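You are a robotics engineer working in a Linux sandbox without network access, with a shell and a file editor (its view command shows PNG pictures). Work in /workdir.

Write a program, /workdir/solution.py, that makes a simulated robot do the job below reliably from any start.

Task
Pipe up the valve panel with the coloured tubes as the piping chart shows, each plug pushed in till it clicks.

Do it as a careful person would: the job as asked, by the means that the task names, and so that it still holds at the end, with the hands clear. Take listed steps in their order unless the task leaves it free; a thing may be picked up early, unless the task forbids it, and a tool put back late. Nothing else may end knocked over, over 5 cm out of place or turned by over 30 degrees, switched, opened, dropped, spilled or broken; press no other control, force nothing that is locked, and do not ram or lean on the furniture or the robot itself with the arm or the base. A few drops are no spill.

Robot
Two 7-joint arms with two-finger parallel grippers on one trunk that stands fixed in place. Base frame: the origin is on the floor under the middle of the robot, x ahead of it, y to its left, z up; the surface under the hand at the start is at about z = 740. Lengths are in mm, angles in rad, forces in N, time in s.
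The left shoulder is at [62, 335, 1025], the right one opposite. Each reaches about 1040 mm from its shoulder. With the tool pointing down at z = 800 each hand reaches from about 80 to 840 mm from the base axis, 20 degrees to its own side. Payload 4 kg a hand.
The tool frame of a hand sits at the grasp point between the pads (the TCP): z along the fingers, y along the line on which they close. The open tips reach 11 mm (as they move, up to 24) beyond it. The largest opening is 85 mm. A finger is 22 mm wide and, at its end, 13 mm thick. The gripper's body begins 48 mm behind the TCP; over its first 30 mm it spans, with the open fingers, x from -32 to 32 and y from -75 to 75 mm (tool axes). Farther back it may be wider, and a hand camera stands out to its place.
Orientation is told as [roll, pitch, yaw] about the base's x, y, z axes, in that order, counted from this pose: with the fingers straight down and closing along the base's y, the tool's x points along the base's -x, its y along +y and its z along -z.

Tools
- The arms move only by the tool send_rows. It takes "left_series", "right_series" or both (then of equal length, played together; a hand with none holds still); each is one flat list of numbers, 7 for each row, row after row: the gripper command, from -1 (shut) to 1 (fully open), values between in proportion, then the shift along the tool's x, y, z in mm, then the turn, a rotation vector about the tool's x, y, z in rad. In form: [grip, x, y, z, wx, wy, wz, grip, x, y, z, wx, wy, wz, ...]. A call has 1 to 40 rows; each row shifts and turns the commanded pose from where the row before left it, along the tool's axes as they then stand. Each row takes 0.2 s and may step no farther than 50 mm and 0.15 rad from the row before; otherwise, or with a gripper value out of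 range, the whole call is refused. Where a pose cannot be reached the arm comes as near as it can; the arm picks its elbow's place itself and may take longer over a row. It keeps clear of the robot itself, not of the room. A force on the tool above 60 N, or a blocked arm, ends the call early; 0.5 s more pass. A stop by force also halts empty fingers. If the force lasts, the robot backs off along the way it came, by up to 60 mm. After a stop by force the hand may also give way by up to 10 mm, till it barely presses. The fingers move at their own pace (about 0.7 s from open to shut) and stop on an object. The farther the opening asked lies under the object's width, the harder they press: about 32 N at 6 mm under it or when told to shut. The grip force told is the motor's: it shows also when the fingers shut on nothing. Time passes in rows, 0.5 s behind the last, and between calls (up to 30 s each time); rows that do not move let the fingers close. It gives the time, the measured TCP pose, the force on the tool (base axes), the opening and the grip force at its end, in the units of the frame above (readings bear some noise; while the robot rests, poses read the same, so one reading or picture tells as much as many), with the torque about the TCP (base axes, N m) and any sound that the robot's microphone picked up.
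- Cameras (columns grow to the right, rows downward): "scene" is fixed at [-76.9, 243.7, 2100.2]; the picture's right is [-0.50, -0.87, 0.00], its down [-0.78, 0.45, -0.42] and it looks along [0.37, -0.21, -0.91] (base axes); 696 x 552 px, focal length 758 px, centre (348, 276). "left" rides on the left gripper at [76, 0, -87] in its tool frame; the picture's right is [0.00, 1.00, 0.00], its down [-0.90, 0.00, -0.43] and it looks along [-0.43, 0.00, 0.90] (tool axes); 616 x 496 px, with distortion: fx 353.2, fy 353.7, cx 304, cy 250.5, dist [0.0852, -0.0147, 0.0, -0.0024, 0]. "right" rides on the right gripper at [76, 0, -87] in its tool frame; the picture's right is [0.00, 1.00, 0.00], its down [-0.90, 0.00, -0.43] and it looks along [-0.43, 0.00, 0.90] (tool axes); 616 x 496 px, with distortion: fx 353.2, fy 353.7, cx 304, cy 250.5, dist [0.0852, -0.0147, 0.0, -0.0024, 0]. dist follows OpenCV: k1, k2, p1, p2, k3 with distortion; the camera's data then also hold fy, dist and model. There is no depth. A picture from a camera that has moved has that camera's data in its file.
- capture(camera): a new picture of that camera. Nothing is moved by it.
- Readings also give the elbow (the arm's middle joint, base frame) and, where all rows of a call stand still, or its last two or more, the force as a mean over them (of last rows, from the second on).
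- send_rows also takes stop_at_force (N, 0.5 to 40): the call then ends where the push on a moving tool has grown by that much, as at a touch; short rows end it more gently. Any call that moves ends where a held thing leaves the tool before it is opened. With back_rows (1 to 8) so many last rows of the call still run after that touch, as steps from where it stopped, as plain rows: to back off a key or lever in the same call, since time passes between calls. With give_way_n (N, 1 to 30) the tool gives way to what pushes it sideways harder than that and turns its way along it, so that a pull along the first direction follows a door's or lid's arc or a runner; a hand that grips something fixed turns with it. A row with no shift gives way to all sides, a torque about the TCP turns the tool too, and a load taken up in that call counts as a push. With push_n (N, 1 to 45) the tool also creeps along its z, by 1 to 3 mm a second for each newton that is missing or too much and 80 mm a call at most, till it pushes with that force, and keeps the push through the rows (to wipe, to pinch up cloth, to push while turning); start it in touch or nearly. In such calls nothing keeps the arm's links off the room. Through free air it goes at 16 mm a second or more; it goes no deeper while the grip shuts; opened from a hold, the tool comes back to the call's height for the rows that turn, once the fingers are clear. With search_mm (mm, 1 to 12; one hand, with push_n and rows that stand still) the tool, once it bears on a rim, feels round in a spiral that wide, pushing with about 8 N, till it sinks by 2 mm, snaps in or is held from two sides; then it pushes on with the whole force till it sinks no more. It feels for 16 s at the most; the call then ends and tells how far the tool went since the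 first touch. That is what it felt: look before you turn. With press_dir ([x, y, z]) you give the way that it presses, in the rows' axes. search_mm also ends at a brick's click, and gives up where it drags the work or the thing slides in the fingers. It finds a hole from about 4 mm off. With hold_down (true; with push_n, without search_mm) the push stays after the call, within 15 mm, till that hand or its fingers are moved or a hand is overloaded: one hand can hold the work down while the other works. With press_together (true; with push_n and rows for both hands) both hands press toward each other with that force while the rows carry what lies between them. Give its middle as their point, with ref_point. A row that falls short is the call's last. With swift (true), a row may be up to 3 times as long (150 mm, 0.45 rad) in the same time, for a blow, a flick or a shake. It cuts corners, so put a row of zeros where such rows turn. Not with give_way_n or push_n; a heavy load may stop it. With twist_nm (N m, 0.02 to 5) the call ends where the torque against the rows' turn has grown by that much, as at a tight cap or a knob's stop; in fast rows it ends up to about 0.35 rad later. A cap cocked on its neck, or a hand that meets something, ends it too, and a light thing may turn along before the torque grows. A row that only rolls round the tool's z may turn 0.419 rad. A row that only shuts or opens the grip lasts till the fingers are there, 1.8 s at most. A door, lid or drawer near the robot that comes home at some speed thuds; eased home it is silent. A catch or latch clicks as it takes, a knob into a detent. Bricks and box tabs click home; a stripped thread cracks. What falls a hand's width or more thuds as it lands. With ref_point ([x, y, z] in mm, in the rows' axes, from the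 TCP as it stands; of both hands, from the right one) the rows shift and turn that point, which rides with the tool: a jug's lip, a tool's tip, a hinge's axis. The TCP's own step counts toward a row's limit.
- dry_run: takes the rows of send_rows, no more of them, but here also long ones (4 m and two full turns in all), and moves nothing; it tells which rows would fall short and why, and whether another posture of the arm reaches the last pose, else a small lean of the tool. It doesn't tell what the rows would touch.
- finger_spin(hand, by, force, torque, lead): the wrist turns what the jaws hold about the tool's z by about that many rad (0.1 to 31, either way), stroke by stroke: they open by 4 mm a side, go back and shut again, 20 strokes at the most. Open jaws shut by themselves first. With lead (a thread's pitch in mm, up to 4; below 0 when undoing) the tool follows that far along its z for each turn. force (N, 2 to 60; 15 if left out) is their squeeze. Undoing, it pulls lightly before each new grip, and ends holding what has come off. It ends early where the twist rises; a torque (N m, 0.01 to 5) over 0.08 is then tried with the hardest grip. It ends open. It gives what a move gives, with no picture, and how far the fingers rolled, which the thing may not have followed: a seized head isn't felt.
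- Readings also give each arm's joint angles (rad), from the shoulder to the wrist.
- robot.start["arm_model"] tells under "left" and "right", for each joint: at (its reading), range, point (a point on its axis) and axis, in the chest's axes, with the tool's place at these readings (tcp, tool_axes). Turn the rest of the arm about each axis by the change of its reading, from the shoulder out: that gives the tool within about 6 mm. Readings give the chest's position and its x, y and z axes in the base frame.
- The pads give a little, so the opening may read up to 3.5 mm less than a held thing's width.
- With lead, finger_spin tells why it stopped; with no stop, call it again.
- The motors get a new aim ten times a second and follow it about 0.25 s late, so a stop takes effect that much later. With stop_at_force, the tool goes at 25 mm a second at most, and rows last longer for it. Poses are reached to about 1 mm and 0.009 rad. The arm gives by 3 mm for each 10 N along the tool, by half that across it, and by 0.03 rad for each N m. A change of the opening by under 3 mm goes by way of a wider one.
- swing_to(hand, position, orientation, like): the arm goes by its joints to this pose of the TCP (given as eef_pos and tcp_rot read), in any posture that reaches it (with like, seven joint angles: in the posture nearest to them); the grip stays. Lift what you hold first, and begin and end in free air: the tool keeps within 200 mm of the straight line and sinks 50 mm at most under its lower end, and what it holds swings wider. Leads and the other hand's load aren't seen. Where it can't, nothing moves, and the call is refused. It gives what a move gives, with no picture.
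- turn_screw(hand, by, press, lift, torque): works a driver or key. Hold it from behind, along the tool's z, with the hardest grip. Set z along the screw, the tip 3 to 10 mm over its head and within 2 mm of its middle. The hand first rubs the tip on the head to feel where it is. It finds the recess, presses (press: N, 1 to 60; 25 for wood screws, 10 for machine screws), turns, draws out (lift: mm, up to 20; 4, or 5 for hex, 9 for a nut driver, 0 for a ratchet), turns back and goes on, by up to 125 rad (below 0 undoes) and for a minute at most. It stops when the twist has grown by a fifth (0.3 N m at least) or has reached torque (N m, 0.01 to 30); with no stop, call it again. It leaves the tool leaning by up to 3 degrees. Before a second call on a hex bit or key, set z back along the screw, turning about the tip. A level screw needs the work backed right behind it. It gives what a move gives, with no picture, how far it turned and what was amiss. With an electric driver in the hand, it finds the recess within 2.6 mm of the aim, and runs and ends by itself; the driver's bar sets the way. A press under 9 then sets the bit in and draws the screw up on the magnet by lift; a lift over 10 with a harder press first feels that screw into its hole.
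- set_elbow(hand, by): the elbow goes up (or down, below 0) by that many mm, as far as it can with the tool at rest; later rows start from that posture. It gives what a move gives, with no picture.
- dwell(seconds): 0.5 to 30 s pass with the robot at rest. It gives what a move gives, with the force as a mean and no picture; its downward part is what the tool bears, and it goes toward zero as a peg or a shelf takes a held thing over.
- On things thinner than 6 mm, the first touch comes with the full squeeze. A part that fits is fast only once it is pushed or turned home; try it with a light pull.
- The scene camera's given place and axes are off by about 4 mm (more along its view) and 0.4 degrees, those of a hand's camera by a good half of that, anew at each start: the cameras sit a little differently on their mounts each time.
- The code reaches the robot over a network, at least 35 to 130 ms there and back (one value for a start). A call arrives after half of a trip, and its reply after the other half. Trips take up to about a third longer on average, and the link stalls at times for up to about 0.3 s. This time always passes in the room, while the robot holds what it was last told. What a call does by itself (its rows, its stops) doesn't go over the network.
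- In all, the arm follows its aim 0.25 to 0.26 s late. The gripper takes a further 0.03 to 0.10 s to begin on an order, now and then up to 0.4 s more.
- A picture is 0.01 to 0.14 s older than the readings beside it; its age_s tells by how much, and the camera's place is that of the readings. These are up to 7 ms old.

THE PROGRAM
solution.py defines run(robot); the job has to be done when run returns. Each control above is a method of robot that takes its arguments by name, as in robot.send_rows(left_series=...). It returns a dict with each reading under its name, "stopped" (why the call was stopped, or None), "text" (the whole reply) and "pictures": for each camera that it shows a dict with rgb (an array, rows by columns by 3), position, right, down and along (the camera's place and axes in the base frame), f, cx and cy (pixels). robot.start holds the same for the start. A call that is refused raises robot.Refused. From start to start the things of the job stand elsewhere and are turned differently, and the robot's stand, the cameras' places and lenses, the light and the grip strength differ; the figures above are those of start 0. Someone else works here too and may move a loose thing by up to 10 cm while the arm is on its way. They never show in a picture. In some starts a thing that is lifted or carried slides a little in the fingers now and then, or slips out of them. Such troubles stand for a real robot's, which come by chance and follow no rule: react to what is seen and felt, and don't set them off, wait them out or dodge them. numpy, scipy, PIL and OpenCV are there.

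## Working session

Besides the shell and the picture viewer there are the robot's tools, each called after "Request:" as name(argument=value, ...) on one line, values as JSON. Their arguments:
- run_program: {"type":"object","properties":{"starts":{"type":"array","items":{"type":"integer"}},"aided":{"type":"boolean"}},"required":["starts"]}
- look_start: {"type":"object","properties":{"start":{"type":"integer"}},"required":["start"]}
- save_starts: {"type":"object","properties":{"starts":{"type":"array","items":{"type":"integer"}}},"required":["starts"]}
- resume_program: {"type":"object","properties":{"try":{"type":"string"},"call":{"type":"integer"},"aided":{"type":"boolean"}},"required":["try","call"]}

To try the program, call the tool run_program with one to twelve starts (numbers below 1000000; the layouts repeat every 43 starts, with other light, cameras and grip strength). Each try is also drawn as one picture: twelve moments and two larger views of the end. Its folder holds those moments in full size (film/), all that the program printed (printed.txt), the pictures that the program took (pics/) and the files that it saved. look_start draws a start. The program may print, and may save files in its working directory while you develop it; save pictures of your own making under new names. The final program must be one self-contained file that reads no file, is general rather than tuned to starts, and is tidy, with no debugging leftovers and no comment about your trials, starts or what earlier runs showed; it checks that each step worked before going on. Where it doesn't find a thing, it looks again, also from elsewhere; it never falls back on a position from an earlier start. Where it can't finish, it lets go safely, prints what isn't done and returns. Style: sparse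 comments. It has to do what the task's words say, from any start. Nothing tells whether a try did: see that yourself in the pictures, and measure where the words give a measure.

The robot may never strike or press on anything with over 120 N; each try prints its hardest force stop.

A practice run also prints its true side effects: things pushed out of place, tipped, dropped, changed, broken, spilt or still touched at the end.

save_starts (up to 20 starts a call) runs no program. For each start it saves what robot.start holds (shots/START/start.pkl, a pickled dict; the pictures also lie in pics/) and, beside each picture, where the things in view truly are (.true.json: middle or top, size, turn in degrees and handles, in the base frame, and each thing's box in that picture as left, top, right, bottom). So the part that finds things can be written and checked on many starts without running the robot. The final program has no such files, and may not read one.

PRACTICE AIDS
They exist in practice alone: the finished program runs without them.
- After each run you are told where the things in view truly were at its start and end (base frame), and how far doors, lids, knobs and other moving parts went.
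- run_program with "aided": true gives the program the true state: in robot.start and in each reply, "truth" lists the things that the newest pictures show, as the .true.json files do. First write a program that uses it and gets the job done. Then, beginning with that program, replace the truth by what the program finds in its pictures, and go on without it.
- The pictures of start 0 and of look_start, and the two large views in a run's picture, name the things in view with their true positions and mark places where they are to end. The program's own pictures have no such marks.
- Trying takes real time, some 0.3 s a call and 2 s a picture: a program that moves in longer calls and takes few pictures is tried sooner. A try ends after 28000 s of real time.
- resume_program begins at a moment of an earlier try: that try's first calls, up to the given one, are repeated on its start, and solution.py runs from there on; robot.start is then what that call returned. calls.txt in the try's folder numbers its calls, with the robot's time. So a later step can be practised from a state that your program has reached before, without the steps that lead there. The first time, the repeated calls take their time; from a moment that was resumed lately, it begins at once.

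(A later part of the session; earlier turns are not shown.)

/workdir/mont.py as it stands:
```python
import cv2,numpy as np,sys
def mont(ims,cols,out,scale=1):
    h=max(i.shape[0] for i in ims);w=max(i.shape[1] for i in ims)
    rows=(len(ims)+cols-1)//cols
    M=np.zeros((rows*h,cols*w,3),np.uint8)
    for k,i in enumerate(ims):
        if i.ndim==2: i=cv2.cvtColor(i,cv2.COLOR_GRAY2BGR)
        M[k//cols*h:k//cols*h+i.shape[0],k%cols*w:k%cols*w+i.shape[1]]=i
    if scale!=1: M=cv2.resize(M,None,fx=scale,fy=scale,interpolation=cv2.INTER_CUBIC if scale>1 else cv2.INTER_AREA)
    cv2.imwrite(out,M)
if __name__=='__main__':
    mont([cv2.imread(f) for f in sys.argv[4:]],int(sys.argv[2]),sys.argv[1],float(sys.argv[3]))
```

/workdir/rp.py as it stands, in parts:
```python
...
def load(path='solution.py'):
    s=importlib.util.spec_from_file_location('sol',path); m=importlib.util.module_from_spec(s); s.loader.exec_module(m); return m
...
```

```bash
cd /workdir && sed -n '/^class View/,/^# Tool frame, in a slanted/p' solution.py
```

```text
class View:
    """One hand-camera picture; mount is the camera's correction, a shift and a turn in its own axes."""

    def __init__(self, picture, mount=np.zeros(6), white=np.ones(3)):
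        self.rgb = (picture['rgb'] / white).astype(np.float32)
        u, _, v = np.linalg.svd(np.column_stack([picture['right'], picture['down'], picture['along']]))
        self.given = np.array(picture['position'], float), u @ v
        self.focal = np.array([picture['f'], picture.get('fy', picture['f'])])
        self.centre = np.array([picture['cx'], picture['cy']], float)
        self.lens = np.array(picture.get('dist', np.zeros(5)), float)
        self.remount(mount)

    def remount(self, mount):
        self.eye = self.given[0] + self.given[1] @ mount[:3]
        self.axes = self.given[1] @ rotation(mount[3:])

    def project(self, points):
        c = (points - self.eye) @ self.axes
        depth = np.maximum(c[..., 2], 1e-3)
        x, y = np.clip(c[..., 0] / depth, -1.5, 1.5), np.clip(c[..., 1] / depth, -1.5, 1.5)
        k1, k2, p1, p2, k3 = self.lens
        r = x * x + y * y
        g = 1 + r * (k1 + r * (k2 + r * k3))
        bent = np.stack([x * g + 2 * p1 * x * y + p2 * (r + 2 * x * x), y * g + p1 * (r + 2 * y * y) + 2 * p2 * x * y], -1)
        return bent * self.focal + self.centre

    def sample(self, image, points, outside=0.0):
        """The image's values where the points project."""
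        pixels = self.project(points)
        return ndimage.map_coordinates(image, [pixels[..., 1], pixels[..., 0]], order=1, cval=outside)

    def rays(self, pixels):
        x = cv2.undistortPoints(((pixels - self.centre) / self.focal).reshape(-1, 1, 2), np.eye(3), self.lens)[:, 0]
        d = np.c_[x, np.ones(len(x))] @ self.axes.T
        return d / np.linalg.norm(d, axis=1)[:, None]

    def likeness(self, colour):
        """Per pixel, from 0 to 1, how well it matches a tube colour or the pins' brass."""
        r, g, b = np.moveaxis(self.rgb, 2, 0)
        value, low, high = {
            'red': lambda: ((r - np.maximum(g, b)) / (r + 20), 0.22, 0.42),
            'blue': lambda: (np.minimum(b - r, 2.5 * (b - g)) / (b + 20), 0.33, 0.48),
            'yellow': lambda: (np.minimum(g - b, 2 * (r - b)) / (r + 20), 0.2, 0.42),
            'brass': lambda: (np.minimum(r - b, 1.6 * (g - b)) / (r + 20), 0.16, 0.34),
        }[colour]()
        return np.clip((value - low) / (high - low), 0, 1)

    def blueness(self):
        r, g, b = np.moveaxis(self.rgb, 2, 0)
        return (b - r) / (r + g + b + 60)


def plane(x0, x1, y0, y1, z, step=1.0):
    x, y = np.meshgrid(np.arange(x0, x1, step), np.arange(y0, y1, step), indexing='ij')
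    return np.stack([x, y, np.full_like(x, z)], -1)


TABLE_Z = 740.0
PANEL_HEIGHT, PORT_PITCH, ROW_GAP = 46.0, 56.0, 92.0


def port_grid(x, y, yaw):
    """Ports as [row, column]: front row first, columns from the robot's left."""
    back, right = heading(yaw), heading(yaw - np.pi / 2)
    return (np.array([x, y, TABLE_Z + PANEL_HEIGHT]) + (np.arange(2) - 0.5)[:, None, None] * ROW_GAP * back
            + (np.arange(6) - 2.5)[:, None] * PORT_PITCH * right)


def ring_response(view, grid, step):
    """How much each point of a level grid looks like the middle of a port's blue ring."""
    k = np.arange(-int(12 / step), int(12 / step) + 1) * step
    r = np.hypot(*np.meshgrid(k, k))
    ring, inner, outer = (np.clip((half - abs(r - mid)) / step + 0.5, 0, 1) for mid, half in ((7, 1.3), (0, 4.5), (10.8, 1.2)))
    blue = view.sample(view.blueness(), grid).astype(np.float32)
    ring, inner, outer = (cv2.filter2D(blue, -1, (m / m.sum()).astype(np.float32)) for m in (ring, inner, outer))
    return ring - np.maximum(outer, (inner + outer) / 2)


def plug_response(view, grid, colour):
    """How much each point of a level grid looks like a port with a plug of this colour in it."""
    paint = view.sample(view.likeness(colour), grid + 14 * UP).astype(np.float32)
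    return 0.08 * cv2.morphologyEx(paint, cv2.MORPH_OPEN, cv2.getStructuringElement(cv2.MORPH_ELLIPSE, (9, 9)))


def find_panel(views, plugs):
    """The panel's x, y and yaw, or None; plugs tells for each port the colour of the plug in it, if any."""
    grid = plane(300, 850, -450, 450, TABLE_Z + PANEL_HEIGHT)
    maps, peaks = {}, {}
    for plug in set(plugs):
        layers = [plug_response(v, grid, plug) if plug else ndimage.maximum_filter(ring_response(v, grid, 1.0), 5) for v in views]
        maps[plug] = smooth = ndimage.gaussian_filter(np.max(layers, 0), 3 if plug else 2)
        peaks[plug] = grid[(smooth == ndimage.maximum_filter(smooth, 15)) & (smooth > 0.025)][:, :2]
    best, found = 0, None
    for yaw in np.radians(np.arange(-45, 45.1, 0.5)):
        layout = port_grid(0, 0, yaw).reshape(12, 3)[:, :2]
        middles = np.vstack([peaks[plug] - offset for plug, offset in zip(plugs, layout)])
        score = sum(np.minimum(ndimage.map_coordinates(maps[plug], (middles + offset - grid[0, 0, :2]).T, order=1), 0.08)
                    for plug, offset in zip(plugs, layout))
        if len(score) and score.max() > best:
            best, found = score.max(), np.r_[middles[score.argmax()], yaw]
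    if found is None:
        return None
    seen = [maps[plug][tuple((port - grid[0, 0])[:2].astype(int))] > 0.03 if plug else any(find_ring(v, port, 12) is not None for v in views)
            for plug, port in zip(plugs, port_grid(*found).reshape(12, 3))]
    return found if sum(seen) >= 11 else None


def find_ring(view, port, reach=7.0):
    """Where the ring near a port appears, as a point at the port's height; None if it is not seen."""
    step, half = 0.5, reach + 13
    grid = plane(port[0] - half, port[0] + half, port[1] - half, port[1] + half, port[2], step)
    response = ring_response(view, grid, step)
    response[np.linalg.norm(grid - port, axis=2) > reach] = 0
    weight = np.maximum(0, response - 0.8 * response.max())
    seen = (grid * weight[..., None]).sum((0, 1)) / max(weight.sum(), 1e-9)
    return seen if response.max() > 0.035 and np.linalg.norm(seen - port) < reach - 1 else None


def fit_panel(views, rough, plugs, mounts):
    """Fit the port grid and both cameras' mounts to the rings of the free ports; views maps hand to pictures."""
    ports = port_grid(*rough).reshape(12, 3)
    sightings = []
    for k, hand in enumerate(views):
        for view in views[hand]:
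            rings = {i: find_ring(view, port, 12) for i, port in enumerate(ports) if not plugs[i]}
            rings = {i: view.project(ring) for i, ring in rings.items() if ring is not None}
            if rings:
                sightings.append((k, view, list(rings), np.array(list(rings.values()))))
    mount_error, reading_error = np.repeat([2.0, 0.004], 3), np.repeat([0.7, 0.002], 3)
    known = np.array([mounts[hand] for hand in views])
    spread = np.r_[10, 10, 0.05, np.tile(mount_error, 2), np.tile(reading_error, len(sightings))]

    def misfit(x):
        grid, errors, offsets = port_grid(*(rough + x[:3])).reshape(12, 3), [x / spread], x[3:].reshape(-1, 6)
        for i, (k, view, which, pixels) in enumerate(sightings):
            view.remount(known[k] + offsets[k] + offsets[2 + i])
            errors.append(np.arcsinh((view.project(grid[which]) - pixels) / 0.5).ravel())
        return np.concatenate(errors)

    x = optimize.least_squares(misfit, np.zeros(len(spread)), x_scale=spread).x
    return rough + x[:3], dict(zip(views, known + x[3:15].reshape(2, 6)))


def white_of(views, ports):
    """A camera's colour cast, from the grey front block between the ports."""
    between = (ports[0, 1:] + ports[0, :-1]) / 2
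    greys = np.vstack([np.stack([v.sample(v.rgb[..., k], between) for k in range(3)], -1) for v in views])
    grey = np.median(greys[greys.sum(1) > 0.6 * greys.sum(1).max()], 0)
    return grey / grey.mean()


# A plug along its axis, from its middle toward the pin's tip.
BODY_BACK, BODY_FRONT, PIN_TIP = -14.5, 7.5, 20.5
BODY_RADIUS, PIN_RADIUS, COLLAR_RADIUS = 7.1, 3.0, 4.2
LYING_Z = TABLE_Z + 6.5
COLOURS = ('red', 'blue', 'yellow')


class TableMap:
    """The tubes' colours as they lie on the table, merged from some views."""

    def __init__(self, views, x0, x1, y0, y1):
        self.views, self.grid = views, plane(x0, x1, y0, y1, LYING_Z)
        rating = []
        for view in views:
            sight = np.ones(view.rgb.shape[:2], np.float32)
            sight[FINGER_ROW:] = 0.01
            down = (view.eye[2] - LYING_Z) / np.linalg.norm(self.grid - view.eye, axis=2)
            rating.append(view.sample(cv2.erode(sight, np.ones((9, 9)), borderValue=0), self.grid) * down)
        choice = np.argmax(rating, 0)
        self.layers = {c: np.choose(choice, [v.sample(v.likeness(c), self.grid) for v in views]) for c in COLOURS + ('brass',)}
        self.layers['anything'] = np.max(list(self.layers.values()), 0)
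        disc = cv2.getStructuringElement(cv2.MORPH_ELLIPSE, (11, 11))
        self.layers['plugs'] = cv2.morphologyEx(self.layers['anything'], cv2.MORPH_OPEN, disc)

    def at(self, layer, middle, yaw, along, across):
        """Values on a patch laid out from plugs' middles, along and across their axes."""
        s, w = (v.ravel() for v in np.meshgrid(along, across))
        c, n = np.cos(yaw)[..., None], np.sin(yaw)[..., None]
        x = (middle[..., 0] - self.grid[0, 0, 0])[..., None] + s * c - w * n
        y = (middle[..., 1] - self.grid[0, 0, 1])[..., None] + s * n + w * c
        return ndimage.map_coordinates(layer, [x, y], order=1)

    def plugs(self, colour):
        """(middle, yaw of the pin, score) of each lying plug of this colour."""
        paint, brass = self.layers[colour], self.layers['brass']
        thick = ndimage.gaussian_filter(paint, 4)
        peaks = (thick == ndimage.maximum_filter(thick, 7)) & (thick > 0.6)
        yaw = np.radians(np.arange(0, 360, 4.0))[:, None]
        found = []
        for peak in self.grid[peaks][np.argsort(-thick[peaks])][:40]:
            near = peak + plane(-4, 5, -4, 5, 0, 1.0).reshape(-1, 3)
            middle = near + 3.5 * np.stack([np.cos(yaw), np.sin(yaw), 0 * yaw], -1)

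            def mean(layer, along, across):
                return self.at(layer, middle, yaw, along, across).mean(-1)

            body = mean(paint, np.linspace(-13, 6, 6), [-5.5, -2, 2, 5.5])
            score = (body - 0.4 * mean(paint, np.linspace(-13, 6, 4), [-9.5, 9.5])
                     - 0.4 * mean(paint, [-17, 10.5], [-6.5, 6.5]) - 0.3 * mean(paint, [-18.5, -17], [-1, 1])
                     + 0.4 * mean(brass, [10, 13, 16, 18], [-1, 1]) + 0.3 * mean(paint, [-23, -26, -29, -32], [0])
                     - 0.15 * mean(paint, [25, 29, 33], [0]))
            i, j = np.unravel_index(score.argmax(), score.shape)
            if score[i, j] > 0.85 and body[i, j] > 0.7:
                found.append((middle[i, j], yaw[i, 0], score[i, j]))
        found.sort(key=lambda plug: -plug[2])
        return [a for i, a in enumerate(found) if all(np.linalg.norm(a[0] - b[0]) > 12 for b in found[:i])]

    def strands(self, colour):
        """(point, yaw) along the lying tubes of this colour."""
        paint = self.layers[colour]
        points = self.grid[::2, ::2][paint[::2, ::2] > 0.6]
        if not len(points):
            return []
        yaw = np.radians(np.arange(0, 180, 7.5))[:, None]
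        along = np.arange(-18, 19, 4)
        score = self.at(paint, points, yaw, along, [0]).mean(-1) - self.at(paint, points, yaw, along, [-5, 5]).mean(-1)
        return [(p, yaw[i, 0]) for p, i, best in zip(points, score.argmax(0), score.max(0)) if best > 0.6]

    def burden(self, colour, middle, yaw):
        """How much other tubes touch or cross the tube behind this plug, counting more near the plug."""
        point, course, total = middle - 20 * heading(yaw), yaw + np.pi, 0
        turns = np.linspace(-0.45, 0.45, 13)
        for weight in np.linspace(1, 0.1, 22):
            fit = self.at(self.layers[colour], point, course + turns, np.arange(3, 22, 2), [0]).mean(-1) - 0.3 * abs(turns)
            course += turns[fit.argmax()]
            point = point + 8 * heading(course)
            total += weight * self.cover('anything', point, course, [-2, 2], np.array([5.5, 7.5]))
        return total

    def cover(self, layer, middle, yaw, along, across):
        """How much of two patches, one on each side of a line, is covered."""
        return self.at(self.layers[layer], middle, np.array(yaw), along, np.r_[-across, across]).mean()


class PlugSight:
    """The pixels of one view around a plug, to be matched with its outline."""

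    def __init__(self, view, colour, middle, axis, margin, hidden=None, before=None, weights=(1, 1)):
        ends = view.project(middle + np.outer([BODY_BACK, PIN_TIP], axis))
        self.pixel = np.linalg.norm(middle - view.eye) / view.focal[0]
        reach = (BODY_RADIUS + margin) / self.pixel
        low = np.maximum(ends.min(0) - reach, 0).astype(int)
        high = np.minimum(ends.max(0) + reach, view.rgb.shape[1::-1]).astype(int)
        stride = 2 if self.pixel < 0.4 else 1
        pixels = np.mgrid[low[0]:max(high[0], low[0]):stride, low[1]:max(high[1], low[1]):stride].reshape(2, -1).T
        self.eye, self.rays = view.eye, view.rays(pixels) if len(pixels) else np.zeros((0, 3))
        keep = np.ones(len(pixels), bool) if hidden is None else ~hidden(self.eye, self.rays)
        if before is not None:
            clutter = cv2.dilate(np.maximum(before.likeness(colour), before.likeness('brass')), np.ones((3, 3)))
            keep &= clutter[pixels[:, 1], pixels[:, 0]] < 0.3
        self.rays, (u, v) = self.rays[keep], pixels[keep].T
        self.weights, self.alike = weights, 0.5 * (colour == 'yellow')
        self.paint = view.likeness(colour)[v, u]
        self.brass = cv2.morphologyEx(view.likeness('brass'), cv2.MORPH_CLOSE, np.ones((3, 3)))[v, u]

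    def outline(self, middle, axis, blur):
        """Per pixel, how much of the coloured body and of the pin shows."""
        normal = np.cross(self.rays, axis)
        cos = np.maximum(np.linalg.norm(normal, axis=1), 0.05)
        sin, offset = self.rays @ axis, self.eye - middle
        across = abs(normal @ offset) / cos
        along = (offset @ axis - sin * (self.rays @ offset)) / cos ** 2

        def cylinder(radius, start, end):
            cap = np.sqrt(np.maximum(radius ** 2 - across ** 2, 0)) * abs(sin)
            return np.minimum(radius - across, np.minimum(along - start, end - along) * cos + cap)

        tip = PIN_RADIUS - np.hypot(across, (along - np.clip(along, BODY_FRONT, PIN_TIP - PIN_RADIUS)) * cos)
        body, collar, pin = (0.5 + 0.5 * np.tanh(d / max(blur, self.pixel)) for d in (
            cylinder(BODY_RADIUS, BODY_BACK, BODY_FRONT), cylinder(COLLAR_RADIUS, -PIN_TIP, BODY_BACK), tip))
        return (body * (1 - collar), pin * (1 - body)) if offset @ axis < 0 else (body * (1 - pin), pin)

    def misfit(self, middle, axis, blur):
        body, pin = self.outline(middle, axis, blur)
        return np.r_[self.weights[0] * (self.paint - body - self.alike * pin),
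                     self.weights[1] * (self.brass - pin - (self.alike > 0) * body)]

    def match(self, middle, axis):
        """Shares of the body's and the pin's outline that show the right colour."""
        body, pin = self.outline(middle, axis, 0)
        return [seen @ share / (share.sum() + 5) for seen, share in ((self.paint, body), (self.brass, pin))]


def fit_plug(sights, place, spread, start=None):
    """Fit place(x) -> (middle, axis) to the sights, and tell the misfit; x is expected to stray from 0 by spread."""
    x = np.zeros(len(spread)) if start is None else np.array(start, float)
    for blur in (2.5, 1.2, 0.5):
        fit = optimize.least_squares(lambda x: np.concatenate([s.misfit(*place(x), blur) for s in sights] + [x / spread]),
                                     x, x_scale=spread, max_nfev=25, ftol=1e-4)
        x = fit.x
    return (*place(x), fit.cost)


# Tool frame, in a slanted grip: the pin's direction, the way square to it toward the wrist, and the plug's middle.
```

```bash
cd /workdir && python3 - <<'E'
import ast,builtins,re
src=open('solution.py').read(); t=ast.parse(src)
stored={n.id for n in ast.walk(t) if isinstance(n,ast.Name) and isinstance(n.ctx,ast.Store)}|{n.name for n in ast.walk(t) if isinstance(n,(ast.FunctionDef,ast.ClassDef))}|{a.arg for n in ast.walk(t) if isinstance(n,ast.arguments) for a in n.args+n.kwonlyargs+[x for x in (n.vararg,n.kwarg) if x]}|{(a.asname or a.name) for n in ast.walk(t) if isinstance(n,(ast.Import,ast.ImportFrom)) for a in n.names}|{n.name for n in ast.walk(t) if isinstance(n,ast.ExceptHandler)}
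loaded={n.id for n in ast.walk(t) if isinstance(n,ast.Name) and isinstance(n.ctx,ast.Load)}
print('undefined',loaded-stored-set(dir(builtins)))
attrs={n.attr for n in ast.walk(t) if isinstance(n,ast.Attribute)}
print('unused',[n.name for n in ast.walk(t) if isinstance(n,ast.FunctionDef) and n.name not in loaded|attrs], [n for n in stored-loaded if n.isupper()])
print([l for l in src.split('\n') if re.search(r'open\(|pickle|truth|debug',l)])
E
md5sum solution.py; cp solution.py final_056.py
```

```text
undefined set()
782ee0eff11913e7f1f640f004a86047  solution.py
Traceback (most recent call last):
  File "<stdin>", line 7, in <module>
AttributeError: 'NoneType' object has no attribute 'isupper'
```

Request:
run_program(starts=[38,39,40,41,42])

```text
start 38: the program ran to its end; ended at 892 s after 769 calls; force stops 0; side effects: none; picture: runs/056_start38/film.png
truly, at the start (base frame, mm): yellow tube middle [373.0, -52.0, 743.0]; yellow plug middle [357.0, 91.0, 746.0], turned -75.0 degrees; yellow plug middle [391.0, -194.0, 746.0], turned -125.0 degrees; yellow tube middle [375.0, 36.0, 744.0]; yellow plug middle [376.0, 179.0, 746.0], turned -168.0 degrees; yellow plug middle [372.0, -108.0, 747.0], turned -93.0 degrees; blue tube middle [427.0, -29.0, 743.0]; blue plug middle [406.0, 113.0, 746.0], turned -153.0 degrees; blue plug middle [447.0, -171.0, 746.0], turned 70.0 degrees; blue tube middle [462.0, 32.0, 743.0]; blue plug middle [476.0, 175.0, 746.0], turned -135.0 degrees; blue plug middle [449.0, -111.0, 746.0], turned -17.0 degrees; red tube middle [509.0, -71.0, 743.0]; red plug middle [505.0, 72.0, 746.0], turned -93.0 degrees; red plug middle [512.0, -215.0, 746.0], turned -165.0 degrees; red tube middle [516.0, 40.0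, 744.0]
truly, at the end (base frame, mm): yellow tube middle [659.0, 36.0, 835.0]; yellow plug middle [593.0, 36.0, 793.0], turned 86.0 degrees; yellow plug middle [681.0, 98.0, 793.0], turned 104.0 degrees; yellow tube middle [638.0, 34.0, 820.0]; yellow plug middle [685.0, 42.0, 793.0], turned -76.0 degrees; yellow plug middle [589.0, 92.0, 793.0], turned -91.0 degrees; blue tube middle [666.0, -77.0, 833.0]; blue plug middle [689.0, -13.0, 793.0], turned -75.0 degrees; blue plug middle [601.0, -76.0, 793.0], turned -105.0 degrees; blue tube middle [646.0, -78.0, 821.0]; blue plug middle [693.0, -69.0, 793.0], turned -77.0 degrees; blue plug middle [597.0, -20.0, 793.0], turned -101.0 degrees; red tube middle [666.0, -222.0, 831.0]; red plug middle [609.0, -188.0, 793.0], turned 73.0 degrees; red plug middle [701.0, -181.0, 793.0], turned 104.0 degrees; red tube middle [662.0, -166.0, 831.0]
all six tubes have clicked in at both ends

start 39: the program ran to its end; ended at 922 s after 760 calls; force stops 0; side effects: none; picture: runs/056_start39/film.png
truly, at the start (base frame, mm): yellow tube middle [406.0, -160.0, 743.0]; yellow plug middle [410.0, -16.0, 746.0], turned -110.0 degrees; yellow plug middle [401.0, -303.0, 746.0], turned -123.0 degrees; yellow tube middle [443.0, 39.0, 743.0]; yellow plug middle [443.0, 183.0, 746.0], turned -108.0 degrees; yellow plug middle [443.0, -104.0, 746.0], turned -121.0 degrees; blue tube middle [458.0, -69.0, 743.0]; blue plug middle [454.0, 74.0, 746.0], turned -127.0 degrees; blue plug middle [463.0, -212.0, 746.0], turned -65.0 degrees; blue tube middle [506.0, -16.0, 743.0]; blue plug middle [503.0, 128.0, 746.0], turned -128.0 degrees; blue plug middle [510.0, -159.0, 746.0], turned -66.0 degrees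; red tube middle [569.0, -199.0, 743.0]; red plug middle [555.0, -56.0, 746.0], turned -96.0 degrees; red plug middle [583.0, -342.0, 746.0], turned -116.0 degrees; red tube middle [565.0, 1.0, 743.0]
truly, at the end (base frame, mm): yellow tube middle [715.0, -10.0, 832.0]; yellow plug middle [647.0, -6.0, 793.0], turned 72.0 degrees; yellow plug middle [739.0, 49.0, 793.0], turned 129.0 degrees; yellow tube middle [690.0, -12.0, 820.0]; yellow plug middle [739.0, -7.0, 793.0], turned -79.0 degrees; yellow plug middle [647.0, 50.0, 793.0], turned -103.0 degrees; blue tube middle [711.0, -123.0, 838.0]; blue plug middle [646.0, -118.0, 793.0], turned 70.0 degrees; blue plug middle [739.0, -63.0, 793.0], turned 99.0 degrees; blue tube middle [691.0, -126.0, 825.0]; blue plug middle [647.0, -62.0, 793.0], turned 69.0 degrees; blue plug middle [738.0, -119.0, 793.0], turned 99.0 degrees; red tube middle [702.0, -268.0, 830.0]; red plug middle [645.0, -230.0, 793.0], turned 70.0 degrees; red plug middle [737.0, -231.0, 793.0], turned 110.0 degrees; red tube middle [700.0, -213.0, 829.0]
all six tubes have clicked in at both ends

start 40: the program ran to its end; ended at 932 s after 805 calls; force stops 0; side effects: none; picture: runs/056_start40/film.png
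truly, at the start (base frame, mm): yellow tube middle [299.0, -170.0, 743.0]; yellow plug middle [309.0, -27.0, 746.0], turned -112.0 degrees; yellow plug middle [290.0, -313.0, 746.0], turned -125.0 degrees; yellow tube middle [351.0, -43.0, 743.0]; yellow plug middle [367.0, 99.0, 746.0], turned -114.0 degrees; yellow plug middle [336.0, -186.0, 746.0], turned -127.0 degrees; blue tube middle [370.0, -137.0, 743.0]; blue plug middle [372.0, 7.0, 746.0], turned -130.0 degrees; blue plug middle [367.0, -280.0, 746.0], turned -68.0 degrees; blue tube middle [441.0, 80.0, 743.0]; blue plug middle [482.0, 218.0, 746.0], turned -152.0 degrees; blue plug middle [400.0, -57.0, 746.0], turned -63.0 degrees; red tube middle [420.0, -84.0, 743.0]; red plug middle [423.0, 60.0, 746.0], turned -136.0 degrees; red plug middle [411.0, -227.0, 746.0], turned -179.0 degrees; red tube middle [469.0, -21.0, 743.0]
truly, at the end (base frame, mm): yellow tube middle [609.0, -17.0, 834.0]; yellow plug middle [543.0, -15.0, 793.0], turned 82.0 degrees; yellow plug middle [632.0, 45.0, 793.0], turned 101.0 degrees; yellow tube middle [587.0, -18.0, 819.0]; yellow plug middle [634.0, -11.0, 793.0], turned -78.0 degrees; yellow plug middle [540.0, 41.0, 793.0], turned -94.0 degrees; blue tube middle [593.0, -131.0, 823.0]; blue plug middle [545.0, -71.0, 793.0], turned 75.0 degrees; blue plug middle [640.0, -123.0, 793.0], turned 104.0 degrees; blue tube middle [613.0, -129.0, 832.0]; blue plug middle [637.0, -67.0, 793.0], turned -77.0 degrees; blue plug middle [548.0, -127.0, 793.0], turned -107.0 degrees; red tube middle [609.0, -275.0, 828.0]; red plug middle [553.0, -239.0, 793.0], turned 72.0 degrees; red plug middle [645.0, -235.0, 793.0], turned 103.0 degrees; red tube middle [606.0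, -219.0, 826.0]
all six tubes have clicked in at both ends

start 41: the program ran to its end; ended at 1040 s after 922 calls; force stops 0; side effects: none; picture: runs/056_start41/film.png
truly, at the start (base frame, mm): yellow tube middle [388.0, -62.0, 743.0]; yellow plug middle [384.0, 82.0, 746.0], turned -106.0 degrees; yellow plug middle [392.0, -205.0, 746.0], turned -119.0 degrees; yellow tube middle [437.0, -63.0, 743.0]; yellow plug middle [435.0, 80.0, 746.0], turned -107.0 degrees; yellow plug middle [437.0, -207.0, 746.0], turned -132.0 degrees; blue tube middle [452.0, -161.0, 743.0]; blue plug middle [472.0, -19.0, 746.0], turned -137.0 degrees; blue plug middle [431.0, -303.0, 746.0], turned -70.0 degrees; blue tube middle [474.0, 5.0, 743.0]; blue plug middle [428.0, 141.0, 746.0], turned -111.0 degrees; blue plug middle [520.0, -131.0, 746.0], turned -48.0 degrees; red tube middle [564.0, -186.0, 743.0]; red plug middle [564.0, -43.0, 747.0], turned -89.0 degrees; red plug middle [567.0, -330.0, 746.0], turned 128.0 degrees; red tube middle [563.0, -90.0, 743.0]
truly, at the end (base frame, mm): yellow tube middle [726.0, -5.0, 836.0]; yellow plug middle [661.0, 2.0, 793.0], turned 74.0 degrees; yellow plug middle [754.0, 55.0, 793.0], turned 97.0 degrees; yellow tube middle [706.0, -6.0, 823.0]; yellow plug middle [662.0, 58.0, 793.0], turned 76.0 degrees; yellow plug middle [753.0, -1.0, 793.0], turned 98.0 degrees; blue tube middle [720.0, -115.0, 828.0]; blue plug middle [751.0, -57.0, 793.0], turned -83.0 degrees; blue plug middle [657.0, -110.0, 793.0], turned -112.0 degrees; blue tube middle [702.0, -118.0, 823.0]; blue plug middle [659.0, -54.0, 793.0], turned 67.0 degrees; blue plug middle [750.0, -113.0, 793.0], turned 98.0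 degrees; red tube middle [710.0, -261.0, 830.0]; red plug middle [654.0, -222.0, 793.0], turned 68.0 degrees; red plug middle [746.0, -225.0, 793.0], turned 110.0 degrees; red tube middle [709.0, -205.0, 824.0]
red tube, attempt 1: the fingers came down on something
blue tube, attempt 1: the tube cannot be held out
all six tubes have clicked in at both ends

start 42: the program ran to its end; ended at 938 s after 829 calls; force stops 0; side effects: none; picture: runs/056_start42/film.png
truly, at the start (base frame, mm): yellow tube middle [313.0, -78.0, 743.0]; yellow plug middle [267.0, 58.0, 746.0], turned -92.0 degrees; yellow plug middle [359.0, -214.0, 746.0], turned -119.0 degrees; yellow tube middle [245.0, 73.0, 743.0]; yellow plug middle [255.0, 216.0, 746.0], turned -111.0 degrees; yellow plug middle [236.0, -71.0, 746.0], turned -125.0 degrees; blue tube middle [337.0, 12.0, 743.0]; blue plug middle [332.0, 155.0, 746.0], turned -23.0 degrees; blue plug middle [343.0, -131.0, 746.0], turned -66.0 degrees; blue tube middle [388.0, 158.0, 743.0]; blue plug middle [422.0, 297.0, 746.0], turned -117.0 degrees; blue plug middle [352.0, 19.0, 746.0], turned 5.0 degrees; red tube middle [334.0, 52.0, 745.0]; red plug middle [380.0, 187.0, 746.0], turned -29.0 degrees; red plug middle [297.0, -87.0, 746.0], turned -105.0 degrees; red tube middle [439.0, 92.0, 743.0]
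truly, at the end (base frame, mm): yellow tube middle [572.0, 138.0, 830.0]; yellow plug middle [598.0, 197.0, 793.0], turned -80.0 degrees; yellow plug middle [505.0, 142.0, 793.0], turned -90.0 degrees; yellow tube middle [551.0, 137.0, 820.0]; yellow plug middle [597.0, 141.0, 793.0], turned -81.0 degrees; yellow plug middle [506.0, 198.0, 793.0], turned -90.0 degrees; blue tube middle [570.0, 25.0, 835.0]; blue plug middle [597.0, 85.0, 793.0], turned -80.0 degrees; blue plug middle [504.0, 30.0, 793.0], turned -97.0 degrees; blue tube middle [549.0, 25.0, 819.0]; blue plug middle [596.0, 29.0, 793.0], turned -81.0 degrees; blue plug middle [505.0, 86.0, 793.0], turned -93.0 degrees; red tube middle [557.0, -120.0, 829.0]; red plug middle [595.0, -83.0, 793.0], turned -80.0 degrees; red plug middle [503.0, -82.0, 793.0], turned -106.0 degrees; red tube middle [558.0, -63.0, 824.0]
all six tubes have clicked in at both ends
```

```bash
cd /workdir && python3 - <<'E'
import cv2,numpy as np
ims=[]
for s in range(38,43):
    im=cv2.imread(f'runs/056_start{s}/film.png')[600:,:]
    ims.append(im)
print(ims[0].shape)
cv2.imwrite('v/a.png',np.vstack(ims[:3])); cv2.imwrite('v/b.png',np.vstack(ims[3:]))
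E
ls runs/056_start38/film | head -20; cat pm.py; cat runs/056_start41/calls.txt | sed -n 1,5p | cut -c1-200
```

```text
(400, 1280, 3)
00_0s.png
01_47s.png
02_80s.png
03_115s.png
04_165s.png
05_206s.png
06_294s.png
07_364s.png
08_505s.png
09_694s.png
10_771s.png
11_892s.png
import sys,glob,cv2
from mont import mont
d=sys.argv[1]; ims=[]
for a in sys.argv[4:]:
    for f in glob.glob(f'runs/{d}/pics/{int(a):03d}_*.png'):
        im=cv2.imread(f); cv2.putText(im,f.split('/')[-1][:-4],(4,16),0,.55,(0,255,255),1); ims.append(im)
mont(ims,int(sys.argv[2]),'v/a.png',float(sys.argv[3]))
1 0.1 s dry_run
2 1.9 s send_rows
3 5.7 s swing_to
4 16.7 s swing_to
5 16.8 s dry_run
```

View /workdir/v/a.png

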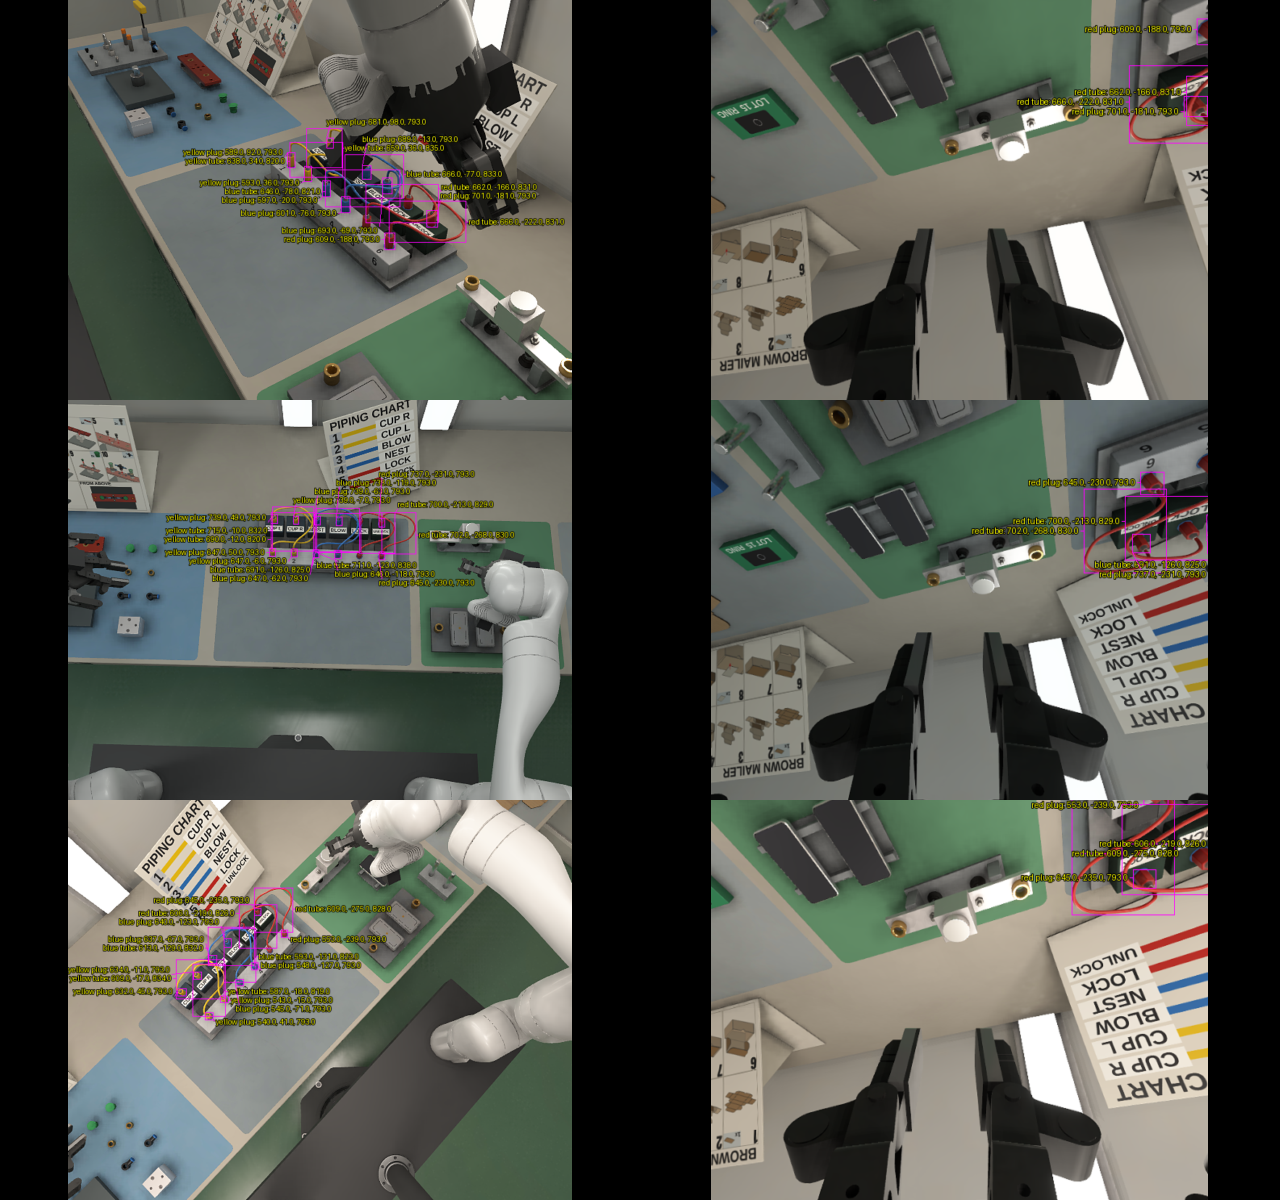

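View /workdir/runs/056_start41/film.png

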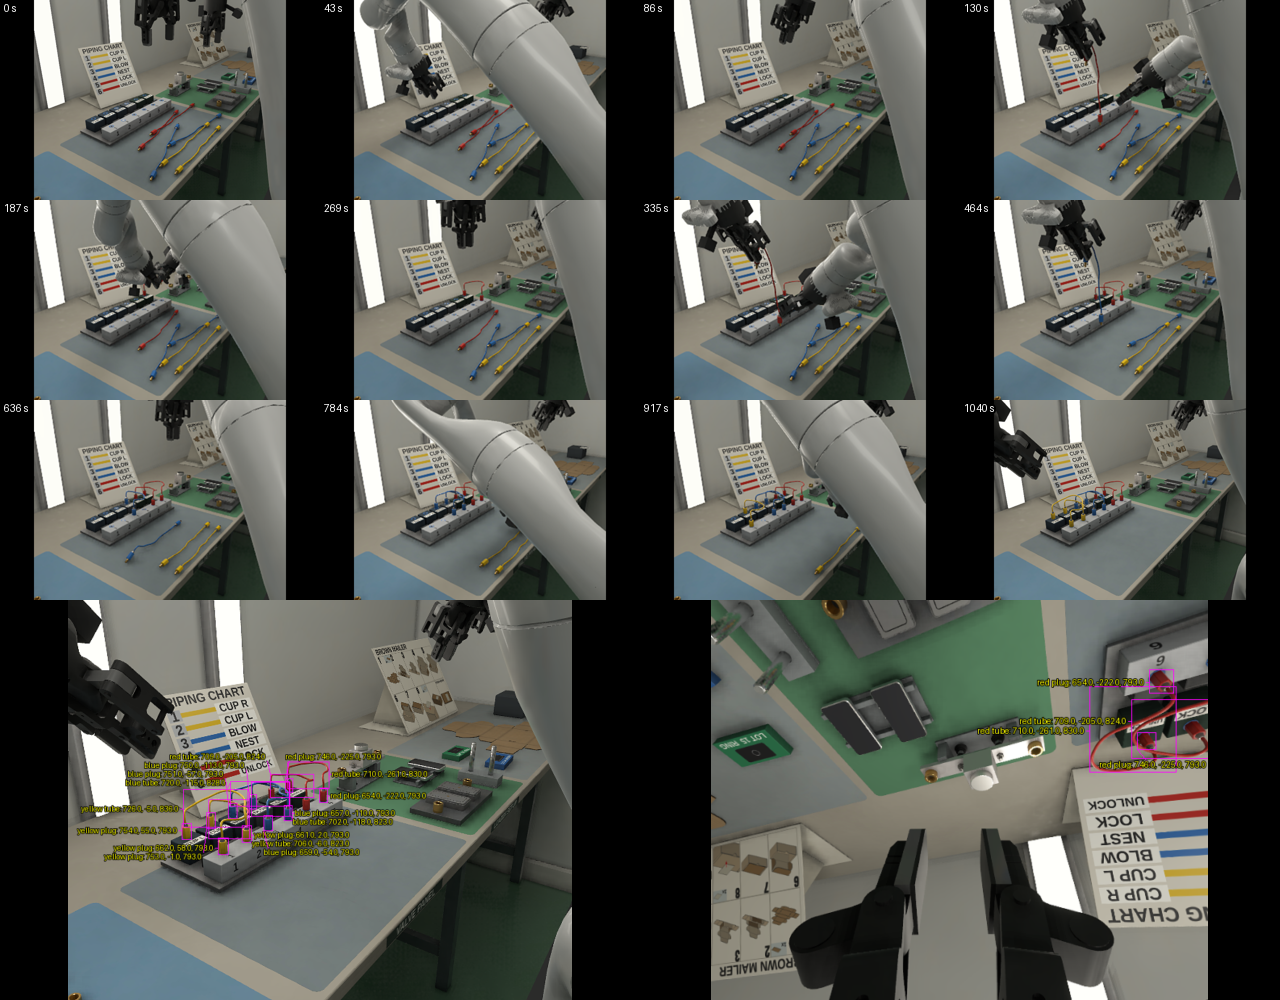

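```bash
cd /workdir && python3 - <<'E'
import cv2,numpy as np,glob
from mont import mont
ims=[]
for s in range(38,43):
    fs=sorted(glob.glob(f'runs/056_start{s}/pics/*_right.png'))
    for f in (fs[-2],):
        im=cv2.imread(f)[::-1,::-1].copy(); cv2.putText(im,f'{s} '+f.split('/')[-1],(4,16),0,.55,(0,255,255),1); ims.append(im)
    f=sorted(glob.glob(f'runs/056_start{s}/pics/*_right.png'))[3]
    im=cv2.imread(f)[::-1,::-1].copy(); cv2.putText(im,f'{s} '+f.split('/')[-1],(4,16),0,.55,(0,255,255),1); ims.append(im)
mont(ims,4,'v/b.png',0.75)
E
awk '$2>225 && $2<300' runs/056_start41/calls.txt | grep -v dry_run | cut -c1-100 | head -60; awk '$2>425 && $2<500' runs/056_start41/calls.txt | cut -c1-100 | tr '\n' ';'
```

```text
177 225.4 s send_rows
178 226.4 s dwell
179 226.5 s capture
182 228.6 s send_rows
183 229.7 s dwell
184 229.7 s capture
189 234.9 s send_rows
190 235.9 s dwell
191 236.0 s capture
193 238.2 s send_rows
194 239.2 s send_rows
195 240.2 s send_rows
196 241.2 s send_rows
197 241.9 s send_rows
199 243.9 s send_rows
200 244.7 s send_rows
202 246.8 s send_rows
205 255.1 s send_rows
208 257.0 s send_rows
211 261.9 s send_rows
212 262.9 s dwell
213 263.0 s capture
216 265.1 s send_rows
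217 266.2 s dwell
218 266.2 s capture
222 269.2 s send_rows
223 270.2 s dwell
224 270.3 s capture
227 273.1 s send_rows
228 274.1 s dwell
229 274.2 s capture
236 281.1 s send_rows
237 282.2 s dwell
238 282.2 s capture
240 284.4 s send_rows
241 286.2 s send_rows
242 286.9 s send_rows
243 287.9 s send_rows
245 291.7 s send_rows
246 292.7 s send_rows
248 295.7 s send_rows
364 425.8 s send_rows;365 425.8 s dry_run;366 425.9 s dry_run;367 429.8 s send_rows;368 429.9 s dry_run;369 429.9 s dry_run;370 435.5 s send_rows;371 436.6 s dwell;372 436.6 s capture;373 436.7 s dry_run;374 436.8 s dry_run;375 438.9 s send_rows;376 439.9 s dwell;377 440.0 s capture;378 440.7 s dry_run;379 440.8 s dry_run;380 440.8 s dry_run;381 440.9 s dry_run;382 445.3 s send_rows;383 446.3 s dwell;384 446.4 s capture;385 446.6 s dry_run;386 448.5 s send_rows;387 450.4 s send_rows;388 451.1 s send_rows;389 452.1 s send_rows;390 452.1 s dry_run;391 452.2 s dry_run;392 456.2 s send_rows;393 456.2 s dry_run;394 456.3 s dry_run;395 464.2 s send_rows;396 464.3 s dry_run;397 468.5 s send_rows;398 470.0 s dwell;399 470.1 s capture;400 470.1 s capture;401 471.6 s dry_run;402 473.4 s send_rows;403 474.4 s dwell;404 474.5 s capture;405 474.5 s capture;406 477.4 s dwell;407 477.5 s capture;408 477.5 s capture;409 478.9 s dry_run;410 480.7 s send_rows;411 481.8 s dwell;412 481.8 s capture;413 483.9 s dry_run;414 486.2 s send_rows;415 487.4 s send_rows;416 487.4 s dry_run;417 490.2 s send_rows;418 490.3 s dry_run;419 492.8 s send_rows;420 492.9 s dry_run;421 495.2 s send_rows;422 496.3 s dwell;423 496.3 s capture;424 496.4 s dry_run;425 498.4 s send_rows;426 499.4 s dwell;427 499.5 s capture;428 499.5 s capture;
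```

View /workdir/v/b.png

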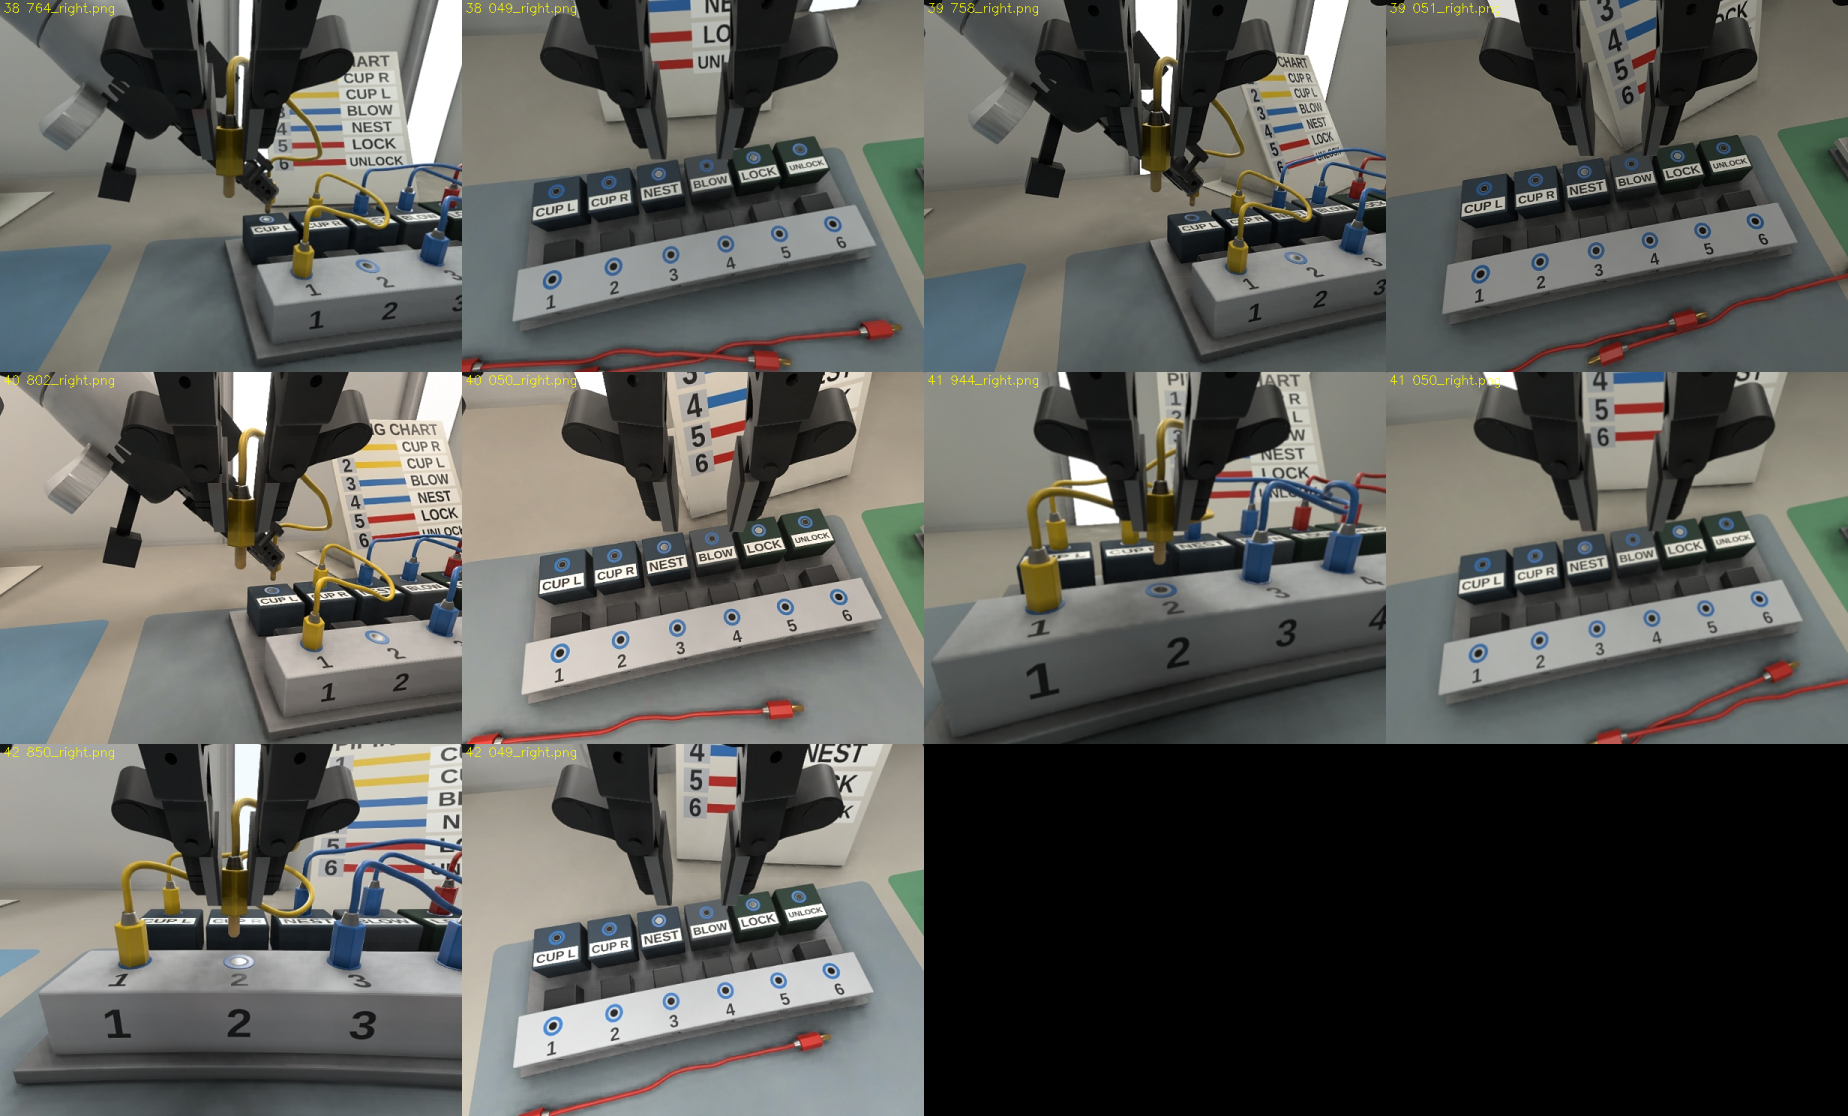

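```bash
cd /workdir && python3 - <<'E'
import cv2,numpy as np,glob,json
from mont import mont
ims=[cv2.resize(cv2.imread(sorted(glob.glob('runs/056_start42/film/*.png'))[-1]),(616,496))]
f=sorted(glob.glob('runs/056_start42/pics/*_right.png'))[-6]
ims.append(cv2.imread(f)[::-1,::-1].copy())
fs=sorted(glob.glob('runs/056_start41/pics/*_left.png'))
for f in fs:
    n=int(f.split('/')[-1][:3])
    if 180<n<260:
        j=json.load(open(f[:-4]+'.json'))
        print(f,np.round(j['position']),np.round(j['along'],2),np.round(j['right'],2))
        if j['position'][2]<1000:
            im=cv2.imread(f); cv2.putText(im,f.split('/')[-1],(4,16),0,.55,(0,255,255),1); ims.append(im)
mont(ims,2,'v/a.png',1.1)
E
```

```text
runs/056_start41/pics/206_left.png [ 618.  -37. 1186.] [-0.1  0.  -1. ] [-0.03 -1.    0.  ]
runs/056_start41/pics/211_left.png [ 587.  -77. 1178.] [-0.43  0.02 -0.9 ] [-0.03 -1.   -0.  ]
runs/056_start41/pics/219_left.png [ 568. -162.  952.] [ 0.08 -0.32 -0.94] [-0.97 -0.24  0.  ]
runs/056_start41/pics/242_left.png [ 618.  -36. 1192.] [-0.09 -0.01 -1.  ] [-0.03 -1.    0.01]
runs/056_start41/pics/247_left.png [ 586.  -79. 1177.] [-0.43  0.02 -0.9 ] [-0.03 -1.   -0.  ]
runs/056_start41/pics/254_left.png [ 592.   50. 1177.] [-0.43  0.01 -0.9 ] [-0.03 -1.    0.  ]
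runs/056_start41/pics/259_left.png [ 537. -155. 1178.] [-0.43  0.01 -0.9 ] [-0.03 -1.    0.  ]
```

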